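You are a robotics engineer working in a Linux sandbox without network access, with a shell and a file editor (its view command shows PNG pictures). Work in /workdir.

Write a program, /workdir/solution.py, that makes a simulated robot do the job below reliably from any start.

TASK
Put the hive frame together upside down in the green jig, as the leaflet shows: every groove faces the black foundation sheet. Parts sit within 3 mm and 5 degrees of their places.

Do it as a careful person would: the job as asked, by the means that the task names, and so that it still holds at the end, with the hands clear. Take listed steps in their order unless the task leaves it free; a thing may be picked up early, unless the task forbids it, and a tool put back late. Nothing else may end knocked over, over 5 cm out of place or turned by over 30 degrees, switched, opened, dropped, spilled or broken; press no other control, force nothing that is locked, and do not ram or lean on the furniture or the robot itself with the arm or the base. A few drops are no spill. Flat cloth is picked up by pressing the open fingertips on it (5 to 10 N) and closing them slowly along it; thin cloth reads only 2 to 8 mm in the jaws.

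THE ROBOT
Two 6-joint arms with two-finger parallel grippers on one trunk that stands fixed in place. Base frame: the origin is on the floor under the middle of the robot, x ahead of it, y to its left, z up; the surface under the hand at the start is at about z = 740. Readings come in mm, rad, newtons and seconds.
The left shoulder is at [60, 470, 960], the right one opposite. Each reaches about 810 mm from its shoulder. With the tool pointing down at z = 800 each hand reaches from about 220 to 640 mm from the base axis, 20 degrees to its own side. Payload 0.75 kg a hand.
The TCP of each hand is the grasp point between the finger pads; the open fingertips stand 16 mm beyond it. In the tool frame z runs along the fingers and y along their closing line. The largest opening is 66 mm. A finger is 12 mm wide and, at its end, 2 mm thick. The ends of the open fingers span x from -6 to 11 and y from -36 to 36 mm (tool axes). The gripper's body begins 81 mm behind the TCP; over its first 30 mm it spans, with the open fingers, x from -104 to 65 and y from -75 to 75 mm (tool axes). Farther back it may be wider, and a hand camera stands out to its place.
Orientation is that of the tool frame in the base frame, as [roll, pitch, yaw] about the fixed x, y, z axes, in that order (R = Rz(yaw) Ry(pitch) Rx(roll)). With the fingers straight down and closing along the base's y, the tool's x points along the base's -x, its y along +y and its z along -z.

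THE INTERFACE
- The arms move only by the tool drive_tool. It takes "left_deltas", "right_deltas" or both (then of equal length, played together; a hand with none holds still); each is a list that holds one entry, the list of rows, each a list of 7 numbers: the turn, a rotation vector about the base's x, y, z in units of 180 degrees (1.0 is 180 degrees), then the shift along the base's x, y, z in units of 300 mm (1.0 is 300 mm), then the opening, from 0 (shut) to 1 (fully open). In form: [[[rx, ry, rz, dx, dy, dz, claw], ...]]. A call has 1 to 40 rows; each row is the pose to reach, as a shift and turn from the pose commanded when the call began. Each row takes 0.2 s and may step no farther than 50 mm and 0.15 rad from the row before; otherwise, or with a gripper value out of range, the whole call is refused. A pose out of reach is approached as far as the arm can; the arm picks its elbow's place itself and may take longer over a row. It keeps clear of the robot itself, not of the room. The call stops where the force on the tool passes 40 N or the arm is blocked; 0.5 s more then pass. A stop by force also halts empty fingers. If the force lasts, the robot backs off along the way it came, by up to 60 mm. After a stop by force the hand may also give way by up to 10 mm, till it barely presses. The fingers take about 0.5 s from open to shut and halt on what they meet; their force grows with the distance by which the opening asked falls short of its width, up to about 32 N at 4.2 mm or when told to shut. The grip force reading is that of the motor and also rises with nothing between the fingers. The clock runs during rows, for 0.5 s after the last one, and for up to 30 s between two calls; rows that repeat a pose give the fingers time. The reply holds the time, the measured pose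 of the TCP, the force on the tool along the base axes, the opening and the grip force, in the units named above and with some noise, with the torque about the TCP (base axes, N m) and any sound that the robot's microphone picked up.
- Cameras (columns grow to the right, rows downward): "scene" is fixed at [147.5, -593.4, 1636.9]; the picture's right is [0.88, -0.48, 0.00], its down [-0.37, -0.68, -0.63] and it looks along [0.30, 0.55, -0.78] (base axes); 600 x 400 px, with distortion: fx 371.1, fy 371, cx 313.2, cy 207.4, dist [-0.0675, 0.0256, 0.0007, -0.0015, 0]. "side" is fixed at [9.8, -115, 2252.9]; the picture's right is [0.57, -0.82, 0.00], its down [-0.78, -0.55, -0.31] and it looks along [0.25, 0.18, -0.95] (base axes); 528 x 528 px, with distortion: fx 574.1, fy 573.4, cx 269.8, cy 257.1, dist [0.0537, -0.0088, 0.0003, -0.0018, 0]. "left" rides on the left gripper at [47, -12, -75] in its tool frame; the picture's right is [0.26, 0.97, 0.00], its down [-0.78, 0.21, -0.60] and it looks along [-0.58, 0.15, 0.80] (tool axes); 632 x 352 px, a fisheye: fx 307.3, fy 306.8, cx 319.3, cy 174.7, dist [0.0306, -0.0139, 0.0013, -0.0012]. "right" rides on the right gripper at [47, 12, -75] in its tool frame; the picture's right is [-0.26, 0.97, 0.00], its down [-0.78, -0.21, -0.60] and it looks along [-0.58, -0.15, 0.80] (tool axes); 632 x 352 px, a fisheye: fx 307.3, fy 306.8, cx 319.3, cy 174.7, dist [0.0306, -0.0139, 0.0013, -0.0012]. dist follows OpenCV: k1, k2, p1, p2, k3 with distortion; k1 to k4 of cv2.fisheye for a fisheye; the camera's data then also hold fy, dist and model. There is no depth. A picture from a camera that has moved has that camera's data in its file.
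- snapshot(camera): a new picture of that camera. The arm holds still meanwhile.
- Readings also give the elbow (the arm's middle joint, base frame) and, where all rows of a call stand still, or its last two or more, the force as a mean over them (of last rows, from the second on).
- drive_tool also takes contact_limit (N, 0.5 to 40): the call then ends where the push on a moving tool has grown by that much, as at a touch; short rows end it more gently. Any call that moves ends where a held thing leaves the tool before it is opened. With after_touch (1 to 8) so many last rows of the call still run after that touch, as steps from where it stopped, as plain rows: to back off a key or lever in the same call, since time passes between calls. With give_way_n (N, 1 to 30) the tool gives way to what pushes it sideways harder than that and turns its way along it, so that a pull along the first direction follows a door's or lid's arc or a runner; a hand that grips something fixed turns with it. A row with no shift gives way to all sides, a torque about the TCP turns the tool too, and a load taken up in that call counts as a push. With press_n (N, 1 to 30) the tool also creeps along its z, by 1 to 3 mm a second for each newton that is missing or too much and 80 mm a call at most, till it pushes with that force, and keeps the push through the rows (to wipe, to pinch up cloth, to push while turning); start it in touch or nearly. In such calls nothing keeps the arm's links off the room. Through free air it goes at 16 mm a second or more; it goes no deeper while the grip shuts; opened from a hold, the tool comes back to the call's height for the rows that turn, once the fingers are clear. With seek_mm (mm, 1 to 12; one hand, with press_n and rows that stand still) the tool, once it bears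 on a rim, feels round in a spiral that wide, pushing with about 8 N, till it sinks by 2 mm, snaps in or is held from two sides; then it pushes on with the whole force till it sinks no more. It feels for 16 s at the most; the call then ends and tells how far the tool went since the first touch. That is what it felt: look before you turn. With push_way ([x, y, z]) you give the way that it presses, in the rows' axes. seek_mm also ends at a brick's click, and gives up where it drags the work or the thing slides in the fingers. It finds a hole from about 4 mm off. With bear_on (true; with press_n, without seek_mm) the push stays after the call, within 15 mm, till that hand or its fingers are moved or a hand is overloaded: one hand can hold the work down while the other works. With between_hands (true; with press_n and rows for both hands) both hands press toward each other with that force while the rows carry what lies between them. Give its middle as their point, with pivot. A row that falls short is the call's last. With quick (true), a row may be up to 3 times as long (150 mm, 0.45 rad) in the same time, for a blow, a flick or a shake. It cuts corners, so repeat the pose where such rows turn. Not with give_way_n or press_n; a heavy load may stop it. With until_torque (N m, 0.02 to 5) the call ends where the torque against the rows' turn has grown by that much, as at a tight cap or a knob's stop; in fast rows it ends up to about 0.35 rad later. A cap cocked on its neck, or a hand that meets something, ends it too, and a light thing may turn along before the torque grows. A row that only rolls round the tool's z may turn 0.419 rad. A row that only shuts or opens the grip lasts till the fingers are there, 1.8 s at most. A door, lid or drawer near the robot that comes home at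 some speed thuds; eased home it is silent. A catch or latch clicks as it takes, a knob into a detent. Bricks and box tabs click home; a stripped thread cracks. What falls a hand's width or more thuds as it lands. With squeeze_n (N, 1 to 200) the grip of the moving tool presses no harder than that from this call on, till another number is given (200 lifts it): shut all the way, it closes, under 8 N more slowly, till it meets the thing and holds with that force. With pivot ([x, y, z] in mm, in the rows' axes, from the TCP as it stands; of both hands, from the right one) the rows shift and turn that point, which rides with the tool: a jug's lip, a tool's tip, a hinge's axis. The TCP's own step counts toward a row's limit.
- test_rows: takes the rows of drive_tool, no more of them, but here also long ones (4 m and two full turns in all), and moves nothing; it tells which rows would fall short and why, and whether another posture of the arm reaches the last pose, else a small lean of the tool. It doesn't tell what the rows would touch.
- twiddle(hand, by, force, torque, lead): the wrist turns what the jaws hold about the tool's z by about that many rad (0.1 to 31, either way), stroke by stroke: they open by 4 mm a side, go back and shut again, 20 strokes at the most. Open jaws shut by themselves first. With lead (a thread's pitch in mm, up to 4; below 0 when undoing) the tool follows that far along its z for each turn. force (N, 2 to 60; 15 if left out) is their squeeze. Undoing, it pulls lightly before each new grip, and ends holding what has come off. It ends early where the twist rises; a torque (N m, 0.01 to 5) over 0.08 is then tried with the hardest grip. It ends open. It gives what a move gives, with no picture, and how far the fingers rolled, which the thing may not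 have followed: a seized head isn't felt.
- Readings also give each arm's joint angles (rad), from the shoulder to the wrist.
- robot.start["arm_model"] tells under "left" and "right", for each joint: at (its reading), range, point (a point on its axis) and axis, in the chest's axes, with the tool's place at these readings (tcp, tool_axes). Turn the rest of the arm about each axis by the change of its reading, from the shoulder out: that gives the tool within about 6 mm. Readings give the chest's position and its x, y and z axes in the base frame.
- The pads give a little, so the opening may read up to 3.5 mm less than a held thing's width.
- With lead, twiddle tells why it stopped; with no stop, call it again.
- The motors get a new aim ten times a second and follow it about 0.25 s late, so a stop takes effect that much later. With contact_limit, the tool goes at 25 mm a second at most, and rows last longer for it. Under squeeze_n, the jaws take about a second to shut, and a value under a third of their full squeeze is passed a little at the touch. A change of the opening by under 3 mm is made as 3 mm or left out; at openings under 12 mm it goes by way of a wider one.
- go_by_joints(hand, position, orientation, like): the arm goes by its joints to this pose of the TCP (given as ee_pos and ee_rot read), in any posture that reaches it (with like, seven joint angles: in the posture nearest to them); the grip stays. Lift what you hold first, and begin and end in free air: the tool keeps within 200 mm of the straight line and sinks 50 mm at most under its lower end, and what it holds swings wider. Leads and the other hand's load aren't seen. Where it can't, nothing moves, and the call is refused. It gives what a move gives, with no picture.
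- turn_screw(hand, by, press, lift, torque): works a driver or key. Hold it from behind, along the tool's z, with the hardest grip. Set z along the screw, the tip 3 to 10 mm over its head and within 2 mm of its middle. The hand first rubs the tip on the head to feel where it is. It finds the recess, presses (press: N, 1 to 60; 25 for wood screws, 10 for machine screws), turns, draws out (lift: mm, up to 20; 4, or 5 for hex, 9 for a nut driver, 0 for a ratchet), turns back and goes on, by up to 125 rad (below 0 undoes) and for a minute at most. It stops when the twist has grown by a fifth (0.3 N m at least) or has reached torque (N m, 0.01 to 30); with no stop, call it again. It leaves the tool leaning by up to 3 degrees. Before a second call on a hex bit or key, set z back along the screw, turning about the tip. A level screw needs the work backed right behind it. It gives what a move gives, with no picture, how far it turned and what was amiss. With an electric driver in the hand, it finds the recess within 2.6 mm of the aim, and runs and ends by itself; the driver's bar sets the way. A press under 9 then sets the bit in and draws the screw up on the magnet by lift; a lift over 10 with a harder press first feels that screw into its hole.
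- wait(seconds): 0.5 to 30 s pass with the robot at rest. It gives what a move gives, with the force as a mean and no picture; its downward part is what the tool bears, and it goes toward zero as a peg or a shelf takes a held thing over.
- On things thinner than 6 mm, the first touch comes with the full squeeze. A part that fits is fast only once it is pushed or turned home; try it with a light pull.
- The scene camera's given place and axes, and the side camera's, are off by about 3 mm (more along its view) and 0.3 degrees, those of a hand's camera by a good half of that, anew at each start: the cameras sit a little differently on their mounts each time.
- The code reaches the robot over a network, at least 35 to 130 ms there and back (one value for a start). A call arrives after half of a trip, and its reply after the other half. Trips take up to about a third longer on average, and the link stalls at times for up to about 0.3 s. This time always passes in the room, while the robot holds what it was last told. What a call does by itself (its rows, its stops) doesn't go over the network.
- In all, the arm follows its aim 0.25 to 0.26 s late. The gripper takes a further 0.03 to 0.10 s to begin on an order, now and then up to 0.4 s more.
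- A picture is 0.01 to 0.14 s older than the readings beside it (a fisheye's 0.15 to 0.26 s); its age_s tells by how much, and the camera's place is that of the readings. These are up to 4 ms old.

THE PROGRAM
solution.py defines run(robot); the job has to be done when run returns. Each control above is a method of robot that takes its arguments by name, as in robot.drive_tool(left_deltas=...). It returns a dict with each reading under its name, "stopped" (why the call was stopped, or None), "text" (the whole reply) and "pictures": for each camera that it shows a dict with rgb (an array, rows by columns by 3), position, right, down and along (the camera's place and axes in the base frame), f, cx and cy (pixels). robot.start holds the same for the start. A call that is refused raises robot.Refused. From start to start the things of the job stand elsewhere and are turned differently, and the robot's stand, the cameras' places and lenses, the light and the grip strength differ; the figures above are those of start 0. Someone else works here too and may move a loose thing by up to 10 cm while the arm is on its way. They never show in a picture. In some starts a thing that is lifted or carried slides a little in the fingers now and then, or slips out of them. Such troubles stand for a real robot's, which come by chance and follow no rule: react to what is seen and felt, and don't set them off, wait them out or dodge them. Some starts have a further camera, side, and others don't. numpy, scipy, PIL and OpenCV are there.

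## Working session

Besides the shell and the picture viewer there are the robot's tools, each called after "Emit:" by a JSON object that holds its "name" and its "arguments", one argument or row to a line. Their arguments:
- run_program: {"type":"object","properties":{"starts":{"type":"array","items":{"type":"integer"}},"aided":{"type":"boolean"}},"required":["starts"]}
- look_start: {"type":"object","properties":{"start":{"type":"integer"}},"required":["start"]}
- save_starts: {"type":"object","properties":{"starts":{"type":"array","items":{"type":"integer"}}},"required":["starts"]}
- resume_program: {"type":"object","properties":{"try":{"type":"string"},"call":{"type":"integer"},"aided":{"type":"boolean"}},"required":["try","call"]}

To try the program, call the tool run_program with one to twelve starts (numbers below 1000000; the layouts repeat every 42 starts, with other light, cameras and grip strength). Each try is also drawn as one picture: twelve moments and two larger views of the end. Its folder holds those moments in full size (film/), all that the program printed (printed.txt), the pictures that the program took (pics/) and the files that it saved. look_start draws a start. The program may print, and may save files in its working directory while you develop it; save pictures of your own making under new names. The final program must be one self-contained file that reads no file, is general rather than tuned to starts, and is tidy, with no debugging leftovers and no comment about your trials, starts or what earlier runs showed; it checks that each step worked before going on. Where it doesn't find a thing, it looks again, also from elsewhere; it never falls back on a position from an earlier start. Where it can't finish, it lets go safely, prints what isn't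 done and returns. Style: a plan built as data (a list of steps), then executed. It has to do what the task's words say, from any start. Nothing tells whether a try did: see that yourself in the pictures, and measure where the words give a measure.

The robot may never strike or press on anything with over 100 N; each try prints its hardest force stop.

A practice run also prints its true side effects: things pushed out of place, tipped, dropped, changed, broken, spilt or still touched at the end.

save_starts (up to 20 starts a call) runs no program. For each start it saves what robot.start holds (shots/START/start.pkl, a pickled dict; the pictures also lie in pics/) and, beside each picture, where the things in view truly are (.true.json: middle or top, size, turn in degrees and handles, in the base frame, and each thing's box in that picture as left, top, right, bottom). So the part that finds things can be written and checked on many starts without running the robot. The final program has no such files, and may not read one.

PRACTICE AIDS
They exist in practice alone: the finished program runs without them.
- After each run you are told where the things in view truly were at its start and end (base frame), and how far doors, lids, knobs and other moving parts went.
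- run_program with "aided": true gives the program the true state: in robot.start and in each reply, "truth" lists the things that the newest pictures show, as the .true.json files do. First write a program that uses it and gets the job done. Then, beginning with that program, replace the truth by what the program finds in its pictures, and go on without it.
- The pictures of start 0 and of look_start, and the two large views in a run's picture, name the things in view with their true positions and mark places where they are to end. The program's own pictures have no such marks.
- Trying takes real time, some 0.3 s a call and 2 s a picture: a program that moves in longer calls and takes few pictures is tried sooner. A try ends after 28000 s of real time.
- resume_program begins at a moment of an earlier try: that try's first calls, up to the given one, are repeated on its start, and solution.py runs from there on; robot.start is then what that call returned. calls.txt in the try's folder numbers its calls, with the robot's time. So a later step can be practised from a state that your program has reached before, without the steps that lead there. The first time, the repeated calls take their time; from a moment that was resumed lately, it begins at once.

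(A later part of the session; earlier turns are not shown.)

```bash
cd /workdir; cat src/e_plan.py
```

```text
# ---------------------------------------------------------------------------------------------------------------------
# Searching for paths, grasps, hand-overs and views. Joint angles here are true ones, not readings.

JOINT_WEIGHT = np.array([1.0, 1.0, 0.8, 0.4, 0.4, 0.25])
STAND_OFF, LEAD_IN, PATH_GAP = 50.0, 34.0, 18.0
HAND_OVER_COST, DROP_COST, ROLL_COST = 1.2, 0.035, 4.0
Way = namedtuple("Way", "cost symmetry roll drop")


def travel(a, b):
    return norm((a - b) * JOINT_WEIGHT)


def joint_line(hand, a, b, step):
    """Evenly spaced postures after a up to b, such that the tool moves by about `step` from one to the next."""
    T = forward(hand, np.linspace(a, b, 9))
    moves = untwist(inv(T[:-1]) @ T[1:])
    count = 8 * max(norm(moves[:, 3:]).max(), 260 * norm(moves[:, :3]).max()) / step
    return np.linspace(a, b, int(count) + 2)[1:]


def find_path(hand, start, goal, on_tool, solids, others, rng):
    """Postures to pass on the way to the goal, clear of the solids and the other balls; None if there is no way."""
    def clearance(q):
        balls = arm_balls(hand, q, on_tool)
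        return balls[..., :3], np.minimum(gaps(balls, solids), ball_gaps(balls, others) - 10)

    ends, end_gaps = clearance(np.array([start, goal]))

    def is_free(a, b):
        centres, gap = clearance(joint_line(hand, a, b, 16))
        allowed = (end_gaps[:, None] - 1.5 + 0.2 * norm(centres - ends[:, None])).min(0)
        return (gap >= np.minimum(allowed, PATH_GAP)).all()

    if is_free(start, goal):
        return [goal]
    vias = []
    for T in forward(hand, np.array([start, goal])):
        inward = unit((shoulder(hand) - T[:3, 3]) * [1, 1, 0])
        shifts = [up * UP + back * inward for up in (0, 40, 110, 190) for back in (0, 50, 130)][1:]
        vias += [inverse(hand, pose(shifts) @ T), inverse(hand, T @ lift([-50, -120]))]
    mixed = start + (goal - start) * rng.uniform(0, 1, (40, 6))
    mixed += rng.normal(size=(40, 6)) * [0.3, 0.25, 0.3, 0.3, 0.3, 0.3] + [0, -0.35, 0.1, 0, 0, 0]
    vias = np.vstack(vias + [mixed])
    vias = vias[np.isfinite(strain(vias))]
    nodes = np.vstack([start, goal, vias[clearance(vias)[1].min(1) > 6]])
    lengths, checked = travel(nodes[:, None], nodes) + 0.15, set()
    for _ in range(250):
        distances, before = dijkstra(lengths, indices=1, return_predecessors=True)
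        if not np.isfinite(distances[0]):
            break
        route = [0]
        while route[-1] != 1:
            route.append(before[route[-1]])
        for i, j in zip(route, route[1:]):
            if (i, j) not in checked and not is_free(nodes[i], nodes[j]):
                lengths[i, j] = lengths[j, i] = np.inf
                break
            checked.add((i, j))
        else:
            return list(nodes[route[1:]])
    return None


def stroke_cost(hand, stops, widths, solids):
    """What it costs to pass stacks of tool poses (stop, candidate) with the fingers just open around the widths."""
    q = inverse(hand, stops)
    strains = strain(q)
    cost = (strains.max(0) + strains.mean(0)) / 2
    cost[np.abs(np.diff(q, axis=0)).max((0, 2)) > 0.9] = np.inf
    for width in np.unique(widths):
        on_tool = gripper_balls(width + FINGER_ROOM)
        bulky = np.arange(len(on_tool) + 8) >= len(on_tool) - len(BODY_BALLS)
        tightest = np.full(len(cost), 40.0)
        for stop in q:
            some = np.isfinite(cost) & (widths == width) & (tightest > 0)
            gap = gaps(arm_balls(hand, stop[some], on_tool), solids) - np.where(bulky, 5, 1)
            tightest[some] = np.minimum(tightest[some], gap.min(1))
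        cost += np.where(tightest > 0, np.clip(1 - tightest / 7, 0, 1) ** 2, np.inf)
    return cost


def grasp_stops(tools, rise):
    """Backed off, at the part, and raised with it."""
    return np.stack([tools @ lift(-STAND_OFF), tools @ lift(-0.4 * STAND_OFF), tools]
                    + [lift(rise * share) @ tools for share in (0.25, 0.6, 1)])


def placing_ways(hand, kind, seat, grasps, solids):
    """For each grasp, the cheapest way to seat the part."""
    best = np.full((len(grasps.cost), 4), np.inf)
    for drop, roll, (k, symmetry) in itertools.product(kind.drops, kind.rolls, enumerate(kind.symmetries)):
        least = DROP_COST * drop + ROLL_COST * abs(roll)
        some = np.flatnonzero(best[:, 0] > least + 0.3)
        tools = lift(drop) @ seat @ pose(R=about(X, roll)) @ symmetry @ grasps.tool[some]
        cost = least + stroke_cost(hand, grasp_stops(tools, kind.gate + LEAD_IN - drop), grasps.width[some], solids)
        better = cost < best[some, 0]
        best[some[better], 0], best[some[better], 1:] = cost[better], (k, roll, drop)
    return Way(*best.T)


def varied_best(grasps, cost, count=70):
    """The cheapest grasps, leaving out those that are much like a cheaper one; the given cost is added to theirs."""
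    total = grasps.cost + cost
    order = np.argsort(total)[:np.isfinite(total).sum()]
    tools = grasps.tool[order]
    key = np.round(np.hstack([tools[:, :3, 3] / 18, tools[:, :3, Z] * 2.5, tools[:, :3, X] * 0.7])) + 0.0
    order = order[np.sort(np.unique(key, axis=0, return_index=True)[1])[:count]]
    return Grasps(grasps.tool[order], grasps.width[order], total[order])


def gripper_gap(giver, taker):
    """How near two grippers on one part come while one arrives and the other leaves."""
    balls = [moved(g.tool @ lift([0, -22, -STAND_OFF]), gripper_balls(g.width + FINGER_ROOM)) for g in (giver, taker)]
    return min(ball_gaps(balls[0], balls[1][0]).min(), ball_gaps(balls[1][1:], balls[0][0]).min())


def find_meeting(hand, giver, taker, shape, now, solids, rng):
    """A pose for the part at which the other hand can take it over, with its cost; None if there is none."""
    count = 2500
    turns = Rotation.random(count, random_state=rng).as_matrix()
    middles = rng.uniform((330, -130, 900), (470, 130, 1100), (count, 3))
    T = pose(middles, turns) @ pose(-shape.middle)
    cost, postures = 0.002 * (middles[:, Z] - 900), []
    for name, grasp in ((hand, giver), (OTHER[hand], taker)):
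        tools = T @ grasp.tool
        q = inverse(name, np.stack([tools, tools @ lift(-STAND_OFF)]))
        twisting = np.abs((np.cross(middles - tools[:, :3, 3], UP) * tools[:, :3, Y]).sum(1))
        cost += strain(q).sum(0) + 0.25 * travel(q[0], now[name]) + 0.006 * twisting
        cost[np.abs(q[0] - q[1]).max(1) > 0.7] = np.inf
        postures.append((name, q, gripper_balls(FULL_OPENING)))
    for k in np.argsort(cost)[:min(25, np.isfinite(cost).sum())]:
        a, b = (arm_balls(name, q[:, k], on_tool) for name, q, on_tool in postures)
        part = moved(T[k], part_balls(shape))
        apart = min(ball_gaps(a[:, -8:], b).min(), ball_gaps(b[:, -8:], a).min())
        if apart > 20 and min(gaps(balls, solids).min() for balls in (a, b, part)) > 25:
            return cost[k], T[k]
    return None


def find_hand_over(hand, givers, takers, shape, now, solids, rng):
    """The cheapest (cost, giver, taker, pose of the part) among the grasps of this hand and of the other."""
    facing = givers.tool[:, :3, Z] @ takers.tool[:, :3, Z].T
    costs = givers.cost[:, None] + takers.cost + HAND_OVER_COST + 0.8 * np.maximum(facing, 0)
    best, meetings = (np.inf, None, None, None), 0
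    for i, j in zip(*np.unravel_index(np.argsort(costs, axis=None)[:2500], costs.shape)):
        if costs[i, j] > best[0] - 0.2 or meetings == 14:
            break
        giver, taker = pick_out(givers, i), pick_out(takers, j)
        gap = gripper_gap(giver, taker)
        cost = costs[i, j] + 0.05 * max(0, 26 - gap)
        if gap > 12 and cost < best[0] - 0.1:
            meetings += 1
            meeting = find_meeting(hand, giver, taker, shape, now, solids, rng)
            if meeting and cost + 0.3 * meeting[0] < best[0]:
                best = (cost + 0.3 * meeting[0], giver, taker, meeting[1])
    return best


def part_balls(shape):
    points = shape.grid(24)
    return np.column_stack([points, np.full(len(points), 2.0)])


Sight = namedtuple("Sight", "points doubts distance facing", defaults=((120, 280), None))


def doubts_after(sight, eyes, seen):
    """The covariances of the sight's points after a picture from each of the eyes."""
    lines = sight.points - eyes[:, None]
    across = np.eye(3) - unit(lines)[..., None] * unit(lines)[..., None, :]
    sharpness = seen / (0.1 + 0.0014 * norm(lines)) ** 2
    return np.linalg.inv(np.linalg.inv(sight.doubts + 1e-3 * np.eye(3)) + across * sharpness[..., None, None])


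def doubt_size(doubts):
    """Root mean square deviation; height counts less."""
    return np.sqrt((np.diagonal(doubts, axis1=-2, axis2=-1) @ [1, 1, 0.25]).mean(-1))


def rank_views(hand, lens, mount, sight, now, solids, blockers, keep_off, rng):
    """Postures, best first, from which the hand's camera sees the sight's points, with the doubts left after each."""
    count, on_tool = 5000, gripper_balls(FULL_OPENING)
    fingers = moved(inv(mount), finger_balls(FULL_OPENING))
    aims = lens.rays(rng.uniform(lens.size * [0.3, 0.15], lens.size * [0.7, 0.8], (400, 2)))
    aims = aims[~behind_balls(aims * 200, fingers, 9)]
    aims = aims[rng.integers(len(aims), size=count)]
    targets = sight.points[rng.integers(len(sight.points), size=count)]
    targets += rng.integers(2, size=(count, 1)) * (sight.points.mean(0) - targets)
    back = unit(rng.normal(size=(count, 3)))
    back[:, Z] = np.abs(back[:, Z]) + 0.2
    eyes = targets + unit(back) * rng.uniform(*sight.distance, (count, 1))
    turns = frame_along(-back, rng.normal(size=(count, 3))) @ frame_along(aims, [1, 0, 0]).transpose(0, 2, 1)
    q = np.vstack([now, inverse(hand, pose(eyes, turns) @ inv(mount))])
    q = q[np.isfinite(strain(q))]
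    cameras = forward(hand, q) @ mount
    eyes, local = cameras[:, :3, 3], apply(inv(cameras), sight.points)
    seen = lens.shows(lens.project(local), 25) & (local[..., Z] > 20) & ~behind_balls(local, fingers, 6)
    seen &= ~behind_balls(local, moved(inv(cameras), blockers), 4)
    seen &= ~behind_boxes(eyes, sight.points, [solid for solid in solids if solid is not UNSEEN])
    if sight.facing is not None:
        seen &= np.abs(unit(sight.points - eyes[:, None]) @ sight.facing) > 0.55
    after = doubts_after(sight, eyes, seen)
    cost = np.log(doubt_size(after)) + view_effort(q, now) + np.where(seen.any(1), 0, np.inf)
    order = np.argsort(cost)[:min(400, np.isfinite(cost).sum())]
    balls = arm_balls(hand, q[order], on_tool)
    order = order[(gaps(balls, solids).min(1) > 22) & (ball_gaps(balls, keep_off).min(1) > 32)]
    unlike = []
    for k in order:
        if len(unlike) < 12 and (norm(eyes[unlike] - eyes[k]) > 45).all():
            unlike.append(k)
    return list(zip(q[unlike], after[unlike]))


def view_effort(q, now):
    return 0.08 * travel(q, now) + 0.1 * strain(q)
```

```bash
cd /workdir; cat src/f_robot.py
```

```text
# ---------------------------------------------------------------------------------------------------------------------
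# Driving the soft arms

CREEP_STEP, CREEP_ROW, CREEP_GAIN = 6.0, 1.6, 0.4


class Arm:
    """Turns wanted joint readings into rows, leading each joint by its sag and by the play that its friction leaves."""

    PLAY = np.array([0.0028, 0.014, 0.0065, 0.002, 0.002, 0.002])
    SAG = np.array([0, 0.013, 0.009, 0.02, 0.02, 0])
    SOFT = 0.3

    def __init__(self, hand):
        self.hand = hand
        self.command, self.in_step = None, False
        self.asked = self.opening = FULL_OPENING

    def resting(self, q):
        return q - self.SAG * gravity_lever(self.hand, q)

    def commands(self, now, path):
        """The commands for a path of readings; each joint's play is taken up before it has to move."""
        path = np.vstack([now, path, path[-1]])
        index = np.arange(len(path))
        going = path[np.minimum(index + 5, index[-1])] - path[np.maximum(index - 6, 0)]
        return self.resting(path) + self.PLAY * np.tanh(going / (self.SOFT * self.PLAY))

    def calls(self, commands):
        """The rows for the commands, call by call."""
        commands, steps = np.maximum(commands, [-9, -9, STRAIGHT_ELBOW + 0.12, -9, -9, -9]), []
        for a, b in zip([self.command, *commands], commands):
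            steps += list(joint_line(self.hand, a, b, 37))
        for first in range(0, len(steps), 40):
            origin, T = forward(self.hand, self.command), forward(self.hand, np.array(steps[first:first + 40]))
            turns = Rotation.from_matrix(T[:, :3, :3] @ origin[:3, :3].T).as_rotvec() / np.pi
            rows = np.column_stack([turns, (T - origin)[:, :3, 3] / 300, np.full(len(T), self.asked / FULL_OPENING)])
            self.command = steps[first:first + 40][-1]
            yield rows.tolist()


def tool_reading(reply, hand):
    return pose(reply[hand + "_ee_pos"], Rotation.from_euler("xyz", reply[hand + "_ee_rot"]).as_matrix())


class Cell:
    """The robot with what it knows of its work place: moving, looking and gripping."""

    def __init__(self, robot):
        self.robot, self.rng = robot, np.random.default_rng(0)
        pictures = robot.start["pictures"]
        self.fixed_cameras = [name for name in pictures if name not in HANDS]
        self.belief = Belief(list(SHAPES) + [(name, "camera") for name in pictures])
        self.arms = {hand: Arm(hand) for hand in HANDS}
        self.lenses = {name: Lens(data) for name, data in pictures.items()}
        self.mounts, self.greys = {}, {}
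        self.known, self.placed, self.held, self.grooves = [], [], {}, {}
        self.surveyed, self.reserved = False, {}
        self.read(robot.start)
        for name, data in pictures.items():
            if name in HANDS:
                self.mounts[name] = inv(tool_reading(robot.start, name)) @ camera_pose(data)
                self.belief.reset((name, "camera"), self.mounts[name], spread(0.003, (1.2, 1.2, 1.8)), name)
            else:
                self.belief.reset((name, "camera"), camera_pose(data), spread(0.005, (3, 3, 6)))

    def read(self, reply):
        for hand, arm in self.arms.items():
            self.belief.set_joints(hand, inverse(hand, tool_reading(reply, hand)))
            arm.opening = reply[hand + "_opening"]

    # The model of the room

    def solids(self, *left_out):
        things = [(self.belief.pose(name), SHAPES[name].boxes) for name in self.known if name not in left_out]
        return [FURNITURE] + things + ([] if self.surveyed else [UNSEEN])

    def balls(self, hand):
        return arm_balls(hand, self.belief.true_joints(hand), gripper_balls(self.arms[hand].opening))

    def load(self, hand):
        """The balls of the gripper and of what it holds."""
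        balls = gripper_balls(max(self.arms[hand].opening, self.arms[hand].asked))
        if hand not in self.held:
            return balls
        return np.vstack([balls, moved(self.in_hand(hand), part_balls(SHAPES[self.held[hand]]))])

    def in_hand(self, hand):
        return self.belief.relative(hand, self.held[hand])[0]

    # Moving

    def order(self, control, **arguments):
        try:
            return getattr(self.robot, control)(**arguments)
        except self.robot.Refused as refusal:
            for arm in self.arms.values():
                arm.in_step = False
            raise Setback(f"{control} was refused: {refusal}") from None

    def drive(self, hand, commands):
        """Send commands; False if the arm was stopped on the way."""
        arm, arrived = self.arms[hand], True
        for rows in arm.calls(commands):
            reply = self.order("drive_tool", **{hand + "_deltas": [rows]})
            self.read(reply)
            if reply["stopped"] or "out of reach" in reply["text"]:
                arm.command, arm.in_step, arrived = self.belief.joints[hand], False, False
                break
        for holder, part in list(self.held.items()):
            if self.arms[holder].opening < 0.3 * KINDS[part].grasps.width.min():
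                del self.held[holder]
                self.forget(part)
                raise Setback(f"the {part} left the {holder} hand")
        return arrived

    def follow(self, hand, path):
        """Pass true joint angles; False if the arm was stopped on the way."""
        readings = path - self.belief.joint_error(hand, np.array(path))
        return self.drive(hand, self.arms[hand].commands(self.belief.joints[hand], readings))

    def get_in_step(self, hand):
        """Make the commanded pose a known one."""
        arm = self.arms[hand]
        if not arm.in_step:
            q = self.belief.joints[hand]
            arm.command = arm.resting(q)
            T = forward(hand, arm.command)
            self.read(self.order("go_by_joints", hand=hand, position=T[:3, 3].tolist(), like=np.insert(q, 2, 0).tolist(),
                                 orientation=Rotation.from_matrix(T[:3, :3]).as_euler("xyz").tolist()))
            arm.in_step = True

    def path_to(self, hand, goal):
        return find_path(hand, self.belief.true_joints(hand), goal, self.load(hand), self.solids(self.held.get(hand)),
                         self.balls(OTHER[hand]), self.rng)

    def pass_through(self, hand, corners):
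        self.get_in_step(hand)
        path = [self.belief.true_joints(hand)]
        for corner in corners:
            path += [*joint_line(hand, path[-1], corner, 26 if hand in self.held else 34), corner]
        if not self.follow(hand, path[1:]):
            raise Setback(f"the {hand} arm was stopped")

    def go(self, hand, goal):
        """Go round all things to a posture; an idle other arm makes way."""
        other = OTHER[hand]
        crowded = ball_gaps(arm_balls(hand, goal, self.load(hand)), self.balls(other)).min() < 45
        if crowded and other not in self.held:
            self.park(other)
        corners = self.path_to(hand, goal)
        if corners is None and other not in self.held:
            self.park(other)
            corners = self.path_to(hand, goal)
        if corners is None:
            raise Setback(f"no way for the {hand} arm")
        self.pass_through(hand, corners)

    def park(self, hand):
        goal = np.array([0.35, -0.2, 1.6, 0.0, 1.4, 0.0])
        corners = self.path_to(hand, goal)
        if corners is None:
            raise Setback(f"no way back for the {hand} arm")
        self.pass_through(hand, corners)

    def straight(self, hand, T, step):
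        """The postures that move the tool straight to T."""
        start = self.belief.pose(hand)
        change = untwist(inv(start) @ T)
        count = int(max(norm(change[3:]), 200 * norm(change[:3])) / step) + 1
        path = self.belief.joints_for(hand, start @ twist(np.outer(np.arange(1, count + 1) / count, change)))
        if np.abs(np.diff(np.vstack([self.belief.true_joints(hand), path]), axis=0)).max() > 0.6:
            raise Setback(f"the {hand} arm can't move straight there")
        return path

    def slide(self, hand, T):
        if not self.follow(hand, self.straight(hand, T, 8)):
            raise Setback(f"the {hand} arm was stopped")

    def creep(self, hand, T, onward, point=np.zeros(3), push=3.0):
        """Go onward to T in short, slow steps that keep a point of the tool in line. False if held up.

        What the point falls short of one step is added to the next, up to `push` mm.
        """
        def miss(goal):
            return ((goal - self.belief.pose(hand)) @ np.r_[point, 1])[:3]

        aside, along, stalls = np.zeros(3), 0.0, 0
        for _ in range(70):
            ahead = miss(T) @ onward
            if ahead < 1.0 or stalls == 3:
                break
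            step = min(ahead, CREEP_STEP)
            goal = pose((step - ahead) * onward) @ T
            if not self.follow(hand, self.straight(hand, pose(aside + along * onward) @ goal, CREEP_ROW)):
                return False
            short = miss(goal) @ onward
            aside = aside + CREEP_GAIN * (miss(goal) - short * onward)
            aside, along = aside - shrunk(aside, 3), np.clip(along + CREEP_GAIN * short, -2, push)
            stalls = stalls + 1 if step - short < 0.6 else 0
        return ahead < 1.0

    def stir(self, hand):
        """Ease off upward with two small level circles."""
        angles = np.linspace(0, 4 * np.pi, 25)
        shifts = about(Z, angles)[..., X] * 4 * np.sin(angles / 4)[:, None] + np.linspace(0, 5 * UP, 25)
        self.drive(hand, inverse(hand, pose(shifts) @ forward(hand, self.arms[hand].command)))

    def set_opening(self, hand, opening):
        arm = self.arms[hand]
        if opening != arm.asked:
            arm.asked = min(opening, FULL_OPENING)
            self.drive(hand, [arm.command] * 4)

    # Looking

    def snap(self, camera):
        data = self.order("snapshot", camera=camera)["pictures"][camera]
        if camera in HANDS:
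            self.belief.set_joints(camera, inverse(camera, camera_pose(data) @ inv(self.mounts[camera])))
        return self.develop(camera, data)

    def develop(self, camera, data):
        picture = Picture(data, self.belief.pose((camera, "camera")), self.blockers(self.belief, camera),
                          self.greys.get(camera))
        self.greys[camera] = picture.grey
        return picture

    def blockers(self, belief, camera):
        """The balls of the arms in a camera's frame."""
        balls = [moved(belief.pose(hand), finger_balls(self.arms[hand].opening)) if hand == camera
                 else self.balls(hand) for hand in HANDS]
        return moved(inv(belief.pose((camera, "camera"))), np.vstack(balls))

    def scene(self, belief, camera, left_out):
        to_camera = inv(belief.pose((camera, "camera")))
        return [(SHAPES[name], to_camera @ belief.pose(name)) for name in self.known if name != left_out]

    def slack(self, name, turn, shift):
        """A covariance for how a thing may have slid: between the pads if it is held, else on what it stands on."""
        for hand, part in self.held.items():
            if part == name:
                return spread(turn * np.array([0.15, 1, 0.15]), shift * np.array([1, 0.05, 1]), inv(self.in_hand(hand)))
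        level = pose(SHAPES[name].middle, self.belief.pose(name)[:3, :3].T)
        return spread(turn * np.array([0.3, 0.3, 1]), shift * np.array([1, 1, 0.3 if name in self.placed else 0.1]), level)

    def slacks(self, name):
        """Ever wider allowances for a thing having moved since it was last seen."""
        sizes = [(0.04, 3), (0.15, 10), (0.35, 18)]
        count = 3 if name in self.held.values() else 0 if name == "jig" else 1 if name in self.placed else 2
        return [self.slack(name, *size) for size in sizes[:count]]

    def measure(self, camera, picture, name):
        """Fit one thing to a picture. True if it is there, False if it is not, None if the picture doesn't tell."""
        eye, others = (camera, "camera"), self.scene(self.belief, camera, name)
        guess, covariance = self.belief.relative(eye, name)
        edge_on = SHAPES[name].is_edge_on(guess)
        if edge_on and self.held.get(camera) == name:
            return None
        best, fits = None, []
        for doubt, slack in enumerate([0] + ([] if edge_on else self.slacks(name))):
            fit = fit_shape(picture, SHAPES[name], guess, covariance + slack, others, self.rng)
            if fit is None:
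                break
            fits.append(fit)
            merit = fit.matched - 0.07 * doubt - (0.15 if doubt and fit.seen < 25 else 0)
            if merit > 0.5 and fit.filled > 0.7 and surprise(fit, guess, covariance + slack) < 30:
                if best is None or merit > best[0]:
                    best = (merit, fit, slack)
                if best[0] > 0.72:
                    break
        if best is None:
            return False if fits and fits[0].seen > 60 and fits[0].matched < (0.2 if edge_on else 0.35) else None
        _, fit, slack = best
        self.belief.loosen(name, slack)
        self.belief.update(eye, name, fit.pose, fit.information, fit.pull, fit.noise)
        if name in KINDS and KINDS[name].groove:
            self.weigh_groove(name, groove_evidence(picture, SHAPES[name], KINDS[name].groove, fit.pose, others))
        return True

    def weigh_groove(self, name, evidence):
        """Turn the part over in the model when most pictures have its groove on the other face."""
        self.grooves[name] = self.grooves.get(name, 0) + evidence
        if self.grooves[name] < 0:
            self.belief.shift(name, half_turn(SHAPES[name], KINDS[name].groove.along))
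            self.grooves[name] *= -1

    def look(self, camera, names, picture=None):
        picture = picture or self.snap(camera)
        names = [name for name in dict.fromkeys(["jig", *names]) if name in self.known]
        return {name: self.measure(camera, picture, name) for name in names}

    def foresee(self, hand, q, names):
        """The belief as it should be after a picture of some things from the posture q."""
        belief, eye = copy.deepcopy(self.belief), (hand, "camera")
        belief.set_joints(hand, q - belief.joint_error(hand, q))
        view = View(self.lenses[hand], self.blockers(belief, hand))
        for name in names:
            T = belief.relative(eye, name)[0]
            edges = outline(view, SHAPES[name], T, self.scene(belief, hand, name))
            if not too_few(edges):
                downward = unit(belief.pose(eye)[:3, 3] - apply(belief.pose(name), edges.points))[:, Z]
                weight = np.where(edges.crease, 0.1, 0.5) * np.clip(downward / 0.55, 0.4, 1) ** 2
                information, _ = edge_information(view.lens, T, edges, weight, 0 * weight)
                belief.update(eye, name, T, information, noise=fit_noise(T, edges))
        return belief

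    def viewpoints(self, hand, sight):
        self.set_opening(hand, FULL_OPENING)
        other = self.balls(OTHER[hand])
        keep_off = np.vstack([other, self.reserved.get(OTHER[hand], other)])
        return rank_views(hand, self.lenses[hand], self.belief.relative(hand, (hand, "camera"))[0], sight,
                          self.belief.true_joints(hand), self.solids(), other, keep_off, self.rng)

    def try_to_go(self, hand, q):
        if travel(q, self.belief.true_joints(hand)) > 0:
            corners = self.path_to(hand, q)
            if corners is None:
                return False
            self.pass_through(hand, corners)
        return True

    def aim(self, hand, sight, names, doubts, worth=np.inf):
        """Put the camera where a picture of some things leaves the least doubts(belief). With `worth`, it has to be
        a new place that leaves less than that."""
        now, options = self.belief.true_joints(hand), []
        for q, _ in self.viewpoints(hand, sight):
            left = doubt_size(doubts(self.foresee(hand, q, names)))
            if worth == np.inf or (left < worth and travel(q, now) > 0.15):
                options.append((np.log(left) + view_effort(q, now), q))
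        return any(self.try_to_go(hand, q) for _, q in sorted(options, key=lambda option: option[0])[:4])

    def add(self, name, T, turn, shift):
        """Take a thing as standing at about T; turn and shift are deviations along the room's axes."""
        self.belief.reset(name, T, spread(turn, shift, pose(SHAPES[name].middle, T[:3, :3].T)))
        self.grooves.pop(name, None)
        if name not in self.known:
            self.known.append(name)

    def forget(self, name):
        if name in self.known:
            self.known.remove(name)

    # Gripping

    def grip(self, hand, part, width):
        """Shut the fingers on a part; the pads centre and align it. False if they don't find it."""
        self.set_opening(hand, 0)
        if not max(width - 4, 0.3 * width) < self.arms[hand].opening < width + 2.5:
            return False
        self.belief.hang(part, hand)
        T, middle = self.belief.relative(hand, part)[0], SHAPES[part].middle
        self.belief.loosen(part, spread((0.04, 0.015, 0.04), (0.7, 3, 0.7), inv(T)))
        normal = T[:3, np.abs(T[Y, :3]).argmax()]
        T = twist(np.r_[np.cross(normal * np.sign(normal[Y]), [0, 1, 0]), 0, 0, 0]) @ T
        T[Y, 3] -= apply(T, [middle])[0, Y]
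        to_tool = adjoint(T)
        self.belief.update(hand, part, T, to_tool.T @ np.diag([1, 0, 1, 0, 0, 0] / np.float64(0.012 ** 2)
                                                              + [0, 0, 0, 0, 1 / 0.4 ** 2, 0]) @ to_tool)
        self.held = {hand: part}
        return True
```

```bash
cd /workdir; cat src/g_job.py
```

```text
# ---------------------------------------------------------------------------------------------------------------------
# The job

END_SIDES = {"end bar A": 1, "end bar B": -1}
AREAS = {"middle": box((500, 620), (-160, -50, 60, 170), (TABLE_Z,)),
         "right": box((380, 520, 660), (-480, -380, -280, -170), (TABLE_Z,)),
         "left": box((380, 520, 660), (160, 270, 380, 490), (TABLE_Z + 50,))}
ANY_YAW = np.radians(np.arange(0, 360, 5))
YAWS = {"jig": ANY_YAW[:36], "leaflet": np.radians(np.arange(-130, -50, 2.5))}


class Job(Cell):
    """The steps of the assembly."""

    def __init__(self, robot):
        super().__init__(robot)
        self.taken = set()

    # Finding things

    def sweep(self, hand, area, count):
        """Pictures of an area from well above it, each with its camera's pose."""
        views, doubts = [], np.tile(400 * np.eye(3), (len(area), 1, 1))
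        for _ in range(count):
            for q, after in self.viewpoints(hand, Sight(area, doubts, (330, 460)))[:5]:
                if self.try_to_go(hand, q):
                    doubts, picture = after, self.snap(hand)
                    self.look(hand, [], picture)
                    views.append((picture, self.belief.pose((hand, "camera"))))
                    break
        return views

    def fixed_views(self):
        return [(self.snap(camera), self.belief.pose((camera, "camera"))) for camera in self.fixed_cameras]

    def search(self, views, members, yaws=ANY_YAW, count=1):
        known = [(SHAPES[name], self.belief.pose(name)) for name in self.known if name not in members]
        return search_table(views, [(SHAPES[name], T) for name, T in members.items()], known, yaws, count)

    def find_group(self, group, views):
        members = {name: T for name, T in GROUPS[group].items() if name not in self.taken}
        score, T = self.search(views, members, YAWS.get(group, ANY_YAW))[0]
        if score < 0.27:
            return False
        for name, local in members.items():
            tilt = 0.015 if name in (*END_BARS, "sheet", "leaflet") else 0.002
            self.add(name, T @ local, (tilt, tilt, 0.06), (15, 15, 0.3) if group in YAWS else (6, 6, 0.4))
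        return True

    def find_jig(self):
        """Find the jig, and from it the first estimate of each arm's errors."""
        for _ in range(4):
            self.forget("jig")
            views = {}
            for hand in HANDS:
                self.get_in_step(hand)
                views.update(zip([hand], self.sweep(hand, AREAS["middle"], 1)))
            views = {**dict(zip(self.fixed_cameras, self.fixed_views())), **views}
            if self.find_group("jig", list(views.values())):
                seen = {camera: self.look(camera, [], picture)["jig"] for camera, (picture, _) in views.items()}
                if all(seen.get(hand) for hand in HANDS):
                    return
        raise Setback("the jig was not found")

    def survey(self):
        """Find the rest and the rack with their parts, and the leaflet."""
        missing = ["leaflet", "rest", "rack"]
        views = []
        for _ in range(3):
            for hand in HANDS:
                views += self.sweep(hand, AREAS["middle"], 1) + self.sweep(hand, AREAS[hand], 2)
            fixed = self.fixed_views()
            views += fixed
            missing = [group for group in missing if not self.find_group(group, views)]
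            if not missing:
                for camera, (picture, _) in zip(self.fixed_cameras, fixed):
                    self.look(camera, ["leaflet"], picture)
                self.surveyed = True
                return
        raise Setback("not found: " + ", ".join(missing))

    def company(self, part):
        """The things to fit along with a part: those in the jig, and those that it came with."""
        group = next(names for names in GROUPS.values() if part in names)
        return ["jig", *self.placed, part] + [name for name in group if part not in self.taken and name not in self.taken]

    def key_points(self, part):
        shape = SHAPES[part]
        reach = 0.85 * (shape.high - shape.middle)
        return np.unique(shape.middle + box(*((-r, r) if r > 50 else (0,) for r in reach)), axis=0)

    def inspect(self, hand, part):
        """Look at a part until its place and the side of its groove are clear. False if it is not there."""
        groove, points, seen = KINDS[part].groove, self.key_points(part), False

        def doubts(belief):
            return belief.doubt(hand, part, points)

        for count in range(4):
            T = self.belief.pose(part)
            unsure = groove is not None and self.grooves.get(part, 0) < 0.7
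            if seen and not unsure and doubt_size(doubts(self.belief)) < 3:
                break
            sight = Sight(apply(T, points), doubts(self.belief) + np.eye(3), (150, 300),
                          T[:3, :3] @ groove.facing if unsure else None)
            if self.aim(hand, sight, [part], doubts, 1e3 if count else np.inf):
                there = self.look(hand, self.company(part))[part]
                if there is False and not seen:
                    return False
                seen = seen or there
        return bool(seen)

    def nearer_hand(self, part):
        return min(HANDS, key=lambda hand: norm(self.belief.pose(part)[:3, 3] - shoulder(hand)))

    def locate(self, part):
        if part not in self.known or not self.inspect(self.nearer_hand(part), part):
            self.rediscover(part)

    def rediscover(self, part):
        """Search for a part that is not where it was: with the things that it came with, else lying on the table."""
        group = next(group for group, names in GROUPS.items() if part in names)
        hand, last = self.nearer_hand(part), self.belief.pose(part)[:3, 3] * [1, 1, 0] + TABLE_Z * UP
        self.forget(part)
        self.park(OTHER[hand])
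        views = self.sweep(hand, last + box((-140, 0, 140), (-140, 0, 140), (20,)), 3) + self.fixed_views()
        if part not in self.taken and self.find_group(group, views) and self.inspect(self.nearer_hand(part), part):
            return
        self.forget(part)
        self.taken.add(part)
        places = [(score, T @ lying) for lying in lying_poses(SHAPES[part])
                  for score, T in self.search(views, {part: lying}, count=2)]
        for score, T in sorted(places, key=lambda place: -place[0])[:4]:
            if score > 0.25:
                self.add(part, T, (0.03, 0.03, 0.06), (6, 6, 3))
                if self.inspect(self.nearer_hand(part), part):
                    return
                self.forget(part)
        raise Setback(f"the {part} was not found")

    # Where the parts belong

    def seat(self, part, height=0.0):
        """The pose for a part at a height over its seat, in line with what it has to enter."""
        jig = self.belief.pose("jig")
        if part == "top bar":
            return jig @ lift(height)
        if part in END_BARS:
            side = END_SIDES[part]
            necks = apply(self.belief.relative("jig", "top bar")[0], [(-SLOT_X, 0, 0), (SLOT_X, 0, 0)])
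            return jig @ pose((side * SLOT_X, necks[(side * necks[:, X]).argmax(), Y], height), about(Z, -side * np.pi / 2))
        z = NOTCH_Z if part == "bottom bar" else min(SHEET_Z + height, NOTCH_Z)
        left, right = (apply(self.belief.relative("jig", name)[0], [(0, 0, z)])[0] for name in END_BARS)
        turn = about(Z, np.arctan2(*(left - right)[[Y, X]]))
        return jig @ pose((*(left + right)[:2] / 2, height + (NOTCH_Z if part == "bottom bar" else SHEET_Z)), turn)

    def mates(self, part):
        """What the part has to enter."""
        return ["jig"] if part == "top bar" else ["top bar"] if part in END_BARS else list(END_BARS)

    def offset_from(self, part, T):
        """How far the part's middle is off the pose T, along the room's axes, and by what angle it is turned."""
        middle, actual = [SHAPES[part].middle], self.belief.pose(part)
        turn = min(norm(untwist(inv(T @ symmetry) @ actual)[:3]) for symmetry in KINDS[part].symmetries)
        return (apply(actual, middle) - apply(T, middle))[0], turn

    def is_seated(self, part):
        shift, turn = self.offset_from(part, self.seat(part))
        return norm(shift) < 2.5 and turn < 0.07

    # Choosing grasps

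    def rise(self, part):
        """How far a part has to be lifted to come clear."""
        balls, solids = moved(self.belief.pose(part), part_balls(SHAPES[part])), self.solids(part)
        return next((h for h in range(40, 170, 10) if gaps(moved(lift(h), balls), solids).min() > 14), 170)

    def postures(self):
        return {hand: self.belief.true_joints(hand) for hand in HANDS}

    def placing(self, hand, part, grasps):
        return placing_ways(hand, KINDS[part], self.seat(part), grasps, self.solids(part))

    def choose_grasp(self, part):
        """The hand and grasp with which the part gets home most easily, be it by way of the other hand."""
        grasps, solids = KINDS[part].grasps, self.solids(part)
        stops = grasp_stops(self.belief.pose(part) @ grasps.tool, self.rise(part))
        picking = {hand: stroke_cost(hand, stops, grasps.width, solids) for hand in HANDS}
        placing = {hand: self.placing(hand, part, grasps).cost for hand in HANDS}
        options = []
        for hand in HANDS:
            for onward in (placing[hand], 20):
                total = grasps.cost + picking[hand] + onward
                options.append((total.min(), hand, pick_out(grasps, total.argmin())))
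        for hand in HANDS:
            givers, takers = varied_best(grasps, picking[hand]), varied_best(grasps, placing[OTHER[hand]])
            least = givers.cost.min(initial=np.inf) + takers.cost.min(initial=np.inf) + HAND_OVER_COST
            if least < min(option[0] for option in options):
                cost, giver, _, _ = find_hand_over(hand, givers, takers, SHAPES[part], self.postures(), solids, self.rng)
                options.append((cost, hand, giver))
        cost, hand, grasp = min(options, key=lambda option: option[0])
        if not np.isfinite(cost):
            raise Setback(f"the {part} can't be gripped where it is")
        return hand, grasp

    def own_grasp(self, hand):
        return Grasps(inv(self.in_hand(hand))[None], np.array([self.arms[hand].opening + 0.6]), np.zeros(1))

    def choose_hand_over(self, hand, part, direct_cost):
        """The other hand's grasp and the pose at which to pass the part, if that is better than the direct way."""
        if direct_cost < HAND_OVER_COST + 0.5:
            return None
        grasps, own = KINDS[part].grasps, self.own_grasp(hand)
        setting = (SHAPES[part], self.postures(), self.solids(part), self.rng)
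        takers = varied_best(grasps, self.placing(OTHER[hand], part, grasps).cost, 200)
        cost, _, taker, T = find_hand_over(hand, own, takers, *setting)
        if not np.isfinite(min(cost, direct_cost)):
            finals = varied_best(grasps, self.placing(hand, part, grasps).cost, 4)
            middles = varied_best(grasps, self.rng.uniform(0, 1, len(grasps.cost)), 200)
            passable = [any(gripper_gap(pick_out(middles, i), pick_out(finals, j)) > 16 for j in range(len(finals.cost)))
                        for i in range(len(middles.cost))]
            cost, _, taker, T = find_hand_over(hand, own, pick_out(middles, np.array(passable)), *setting)
        return (taker, T) if cost < direct_cost - 0.5 else None

    # Handling a part

    def close_in(self, hand, part, grasp):
        """Bring the fingers round a part and shut them."""
        def tool(back):
            return self.belief.pose(part) @ grasp.tool @ lift(-back)

        self.set_opening(hand, FULL_OPENING)
        self.go(hand, self.belief.joints_for(hand, tool(STAND_OFF)))
        expected = tool(0)
        if self.look(hand, self.company(part))[part] is False or norm((tool(0) - expected)[:3, 3]) > 15:
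            raise Setback(f"the {part} is not where it was")
        self.set_opening(hand, grasp.width + FINGER_ROOM)
        if not (self.creep(hand, tool(0), tool(0)[:3, Z]) and self.grip(hand, part, grasp.width)):
            self.let_go(hand, grasp.width)
            raise Setback(f"the {hand} hand missed the {part}")

    def let_go(self, hand, width):
        self.set_opening(hand, width + FINGER_ROOM)
        self.slide(hand, self.belief.pose(hand) @ lift(-STAND_OFF))

    def pick(self, part):
        hand, grasp = self.choose_grasp(part)
        rise, neighbours = self.rise(part), [name for name in self.company(part)[1:] if name in self.known]
        self.close_in(hand, part, grasp)
        self.taken.add(part)
        self.slide(hand, lift(rise) @ self.belief.pose(hand))
        for name in neighbours:
            self.belief.loosen(name, self.slack(name, 0.01, 0.3 if name in self.placed else 2))
        self.look(hand, neighbours)

    def hand_over(self, hand, part, taker, T):
        other, width = OTHER[hand], self.own_grasp(hand).width[0]
        self.go(hand, self.belief.joints_for(hand, T @ inv(self.in_hand(hand))))
        self.belief.loosen(part, self.slack(part, 0.04, 2))
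        self.look(hand, [part])
        if not self.inspect(other, part):
            raise Setback(f"the {part} was not seen in the {hand} hand")
        if gripper_gap(pick_out(self.own_grasp(hand), 0), taker) < 7:
            raise Setback(f"the {part} has slid too far in the {hand} hand")
        self.close_in(other, part, taker)
        self.let_go(hand, width)

    def watch(self, hand, part, accuracy, looks):
        """Let the hand look, from where it tells most, at the part's tips and at what they have to enter."""
        tips, names, seen = KINDS[part].tips, self.company(part), False

        def doubts(belief):
            return np.array([min((belief.doubt(mate, part, tip[None])[0] for mate in self.mates(part)), key=np.trace)
                             for tip in tips])

        for count in range(looks):
            now = doubts(self.belief)
            if seen and doubt_size(now) < accuracy:
                break
            points = apply(self.belief.pose(part), tips)
            sight = Sight(np.vstack([points + 15 * UP, points - 25 * UP]), np.vstack([now, now]))
            if self.aim(hand, sight, names, doubts, 0.9 * doubt_size(now) if seen else 1e3 if count else np.inf):
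                seen = self.look(hand, names)[part] or seen
            elif seen:
                break
        return seen

    def carrying(self, hand, part, way, height):
        """The tool's pose that holds the part at a height over its seat."""
        return self.seat(part, height) @ pose(R=about(X, way.roll)) @ inv(self.in_hand(hand))

    def descend(self, hand, part, way, height, push=3.0):
        tips = apply(self.in_hand(hand), KINDS[part].tips)
        return self.creep(hand, self.carrying(hand, part, way, height), -UP, tips.mean(0), push)

    def height(self, part):
        tips = KINDS[part].tips
        return (apply(self.belief.pose(part), tips) - apply(self.seat(part), tips))[:, Z].max()

    def lower(self, hand, part, way):
        """Line the part up under the eyes of both hands and lower it, stirring where it catches. False if it won't go."""
        kind = KINDS[part]
        self.descend(hand, part, way, kind.gate + 9)
        self.belief.loosen(part, self.slack(part, 0.003, 0.2))
        for camera in HANDS:
            self.look(camera, self.company(part))
        for push in (3, 5, 8):
            arrived = self.descend(hand, part, way, way.drop, push)
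            self.belief.loosen(part, self.slack(part, 0.015, 1))
            self.jostle()
            self.look(hand, self.company(part))
            self.watch(OTHER[hand], part, 1.0, 2)
            if self.height(part) < max(way.drop + 4.5, kind.caught if push > 3 or arrived else 0):
                return True
            if not arrived:
                self.stir(hand)
        return False

    def jostle(self):
        """Allow for the parts in the jig having been nudged."""
        for name in self.placed:
            turn, shift = ((0.001, 0.001, 0.003), 0.3) if name == "top bar" else (0.01, 0.3)
            self.belief.loosen(name, spread(turn, shift))

    def put(self, hand, part, way):
        kind, other = KINDS[part], OTHER[hand]
        self.belief.shift(part, kind.symmetries[int(way.symmetry)])
        stops = grasp_stops(self.carrying(hand, part, way, 0), kind.gate + LEAD_IN)
        self.reserved = {hand: arm_balls(hand, inverse(hand, stops), self.load(hand)).reshape(-1, 4)}
        if ball_gaps(self.balls(other), self.reserved[hand]).min() < 30:
            self.park(other)
        self.go(hand, self.belief.joints_for(hand, self.carrying(hand, part, way, kind.gate + LEAD_IN)))
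        self.belief.loosen(part, self.slack(part, 0.04, 2))
        self.look(hand, self.company(part))
        if not self.watch(other, part, 0.45, 4):
            raise Setback(f"the {part} was not seen in the {hand} hand")
        way = pick_out(placing_ways(hand, kind._replace(symmetries=[np.eye(4)]), self.seat(part), self.own_grasp(hand),
                                    self.solids(part)), 0)
        if not np.isfinite(way.cost):
            raise Setback(f"the {part} has slid too far in the {hand} hand")
        if not self.lower(hand, part, way):
            self.slide(hand, self.carrying(hand, part, way, kind.gate + LEAD_IN))
            raise Setback(f"the {part} did not go in")
        fall, width = max(self.height(part), 0), self.release(hand)
        self.belief.shift(part, inv(self.belief.pose(part)) @ self.seat(part))
        self.belief.loosen(part, spread(0.02 + 0.0005 * fall, (1.5, 1.5, 2 + 0.5 * fall)))
        self.let_go(hand, width)
        self.reserved = {}
        self.jostle()
        self.look(hand, self.company(part))
        if not self.watch(other, part, 0.5, 3):
            raise Setback(f"the {part} was not seen in its seat")

    def release(self, hand):
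        """Take the part as no longer riding on the hand; gives the width of the grip."""
        width = self.own_grasp(hand).width[0]
        self.belief.hang(self.held.pop(hand), None)
        return width

    def set_down(self, hand):
        """Lay what the hand holds on a free spot of the table, as flat as the grip allows."""
        part, own, count = self.held[hand], self.own_grasp(hand), 3000
        shape, solids = SHAPES[part], self.solids(part)
        lying = np.array([T @ half_turn(shape, axis) for T in lying_poses(shape) for axis in (X, Y, Z)])
        tilts = self.rng.normal(size=(count, 3)) * self.rng.choice([0, 0.1, 0.3, 0.6], (count, 1)) * [1, 1, 0]
        spots = self.rng.uniform((290, -420, 0), (520, 420, 0), (count, 3))
        T = (pose(spots, about(Z, self.rng.uniform(0, 2 * np.pi, count)) @ Rotation.from_rotvec(tilts).as_matrix())
             @ lying[self.rng.integers(len(lying), size=count)])
        T = lift(TABLE_Z + 1 - apply(T, shape.grid(1e3))[..., Z].min(1)) @ T
        cost = stroke_cost(hand, grasp_stops(T @ own.tool, STAND_OFF), np.repeat(own.width, count), solids)
        cost += 0.1 * apply(T, [shape.middle])[:, 0, Z]
        cost += 0.1 * (40 - gaps(moved(lift(40) @ T, part_balls(shape)), solids).min(1))
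        cost += 0.2 * (40 - gaps(moved(T, part_balls(shape)), solids[1:]).min(1))
        if not np.isfinite(cost.min()):
            raise Setback(f"there is no room to lay down the {part}")
        tool = T[cost.argmin()] @ own.tool[0]
        self.go(hand, self.belief.joints_for(hand, lift(STAND_OFF) @ tool))
        self.creep(hand, tool, -UP)
        self.let_go(hand, self.release(hand))
        self.belief.loosen(part, spread(0.1, 5))

    def bring(self, part):
        """Get the part from wherever it is into its seat."""
        if not self.held:
            self.locate(part)
            if self.is_seated(part):
                return
            self.pick(part)
        for _ in range(3):
            hand, = self.held
            way = pick_out(self.placing(hand, part, self.own_grasp(hand)), 0)
            passing = self.choose_hand_over(hand, part, way.cost)
            if passing:
                self.hand_over(hand, part, *passing)
            elif np.isfinite(way.cost):
                self.put(hand, part, way)
                return
        if part != "sheet":
            self.set_down(*self.held)
        raise Setback(f"no hand can take the {part} to its seat")

    def fit(self, part):
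        for _ in range(6):
            try:
                self.bring(part)
                if self.is_seated(part):
                    self.placed.append(part)
                    return
            except Setback as setback:
                print(f"{part}: {setback}")
                self.reserved = {}
        raise Setback(f"the {part} is not in its seat")

    def stand_back(self):
        for hand in HANDS:
            self.park(hand)

    def give_up(self):
        """Lay down what is held and take the hands away, as far as that works."""
        self.reserved = {}
        for step, hand in [(self.set_down, hand) for hand in self.held] + [(self.park, hand) for hand in HANDS]:
            try:
                step(hand)
            except Setback as setback:
                print(f"While giving up: {setback}")


PLAN = [
    ("find the jig", Job.find_jig),
    ("find the parts", Job.survey),
    ("lay in the top bar", Job.fit, "top bar"),
    ("stand the left end bar on it", Job.fit, "end bar A"),
    ("stand the right end bar on it", Job.fit, "end bar B"),
    ("slide in the sheet", Job.fit, "sheet"),
    ("set the bottom bar on top", Job.fit, "bottom bar"),
    ("take the hands away", Job.stand_back),
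]


def run(robot):
    job = Job(robot)
    for number, (_, step, *arguments) in enumerate(PLAN):
        try:
            step(job, *arguments)
        except Setback as reason:
            job.give_up()
            print(f"Stopped: {reason}. Not done: {'; '.join(title for title, *_ in PLAN[number:])}.")
            return
    print("The frame is together.")
```

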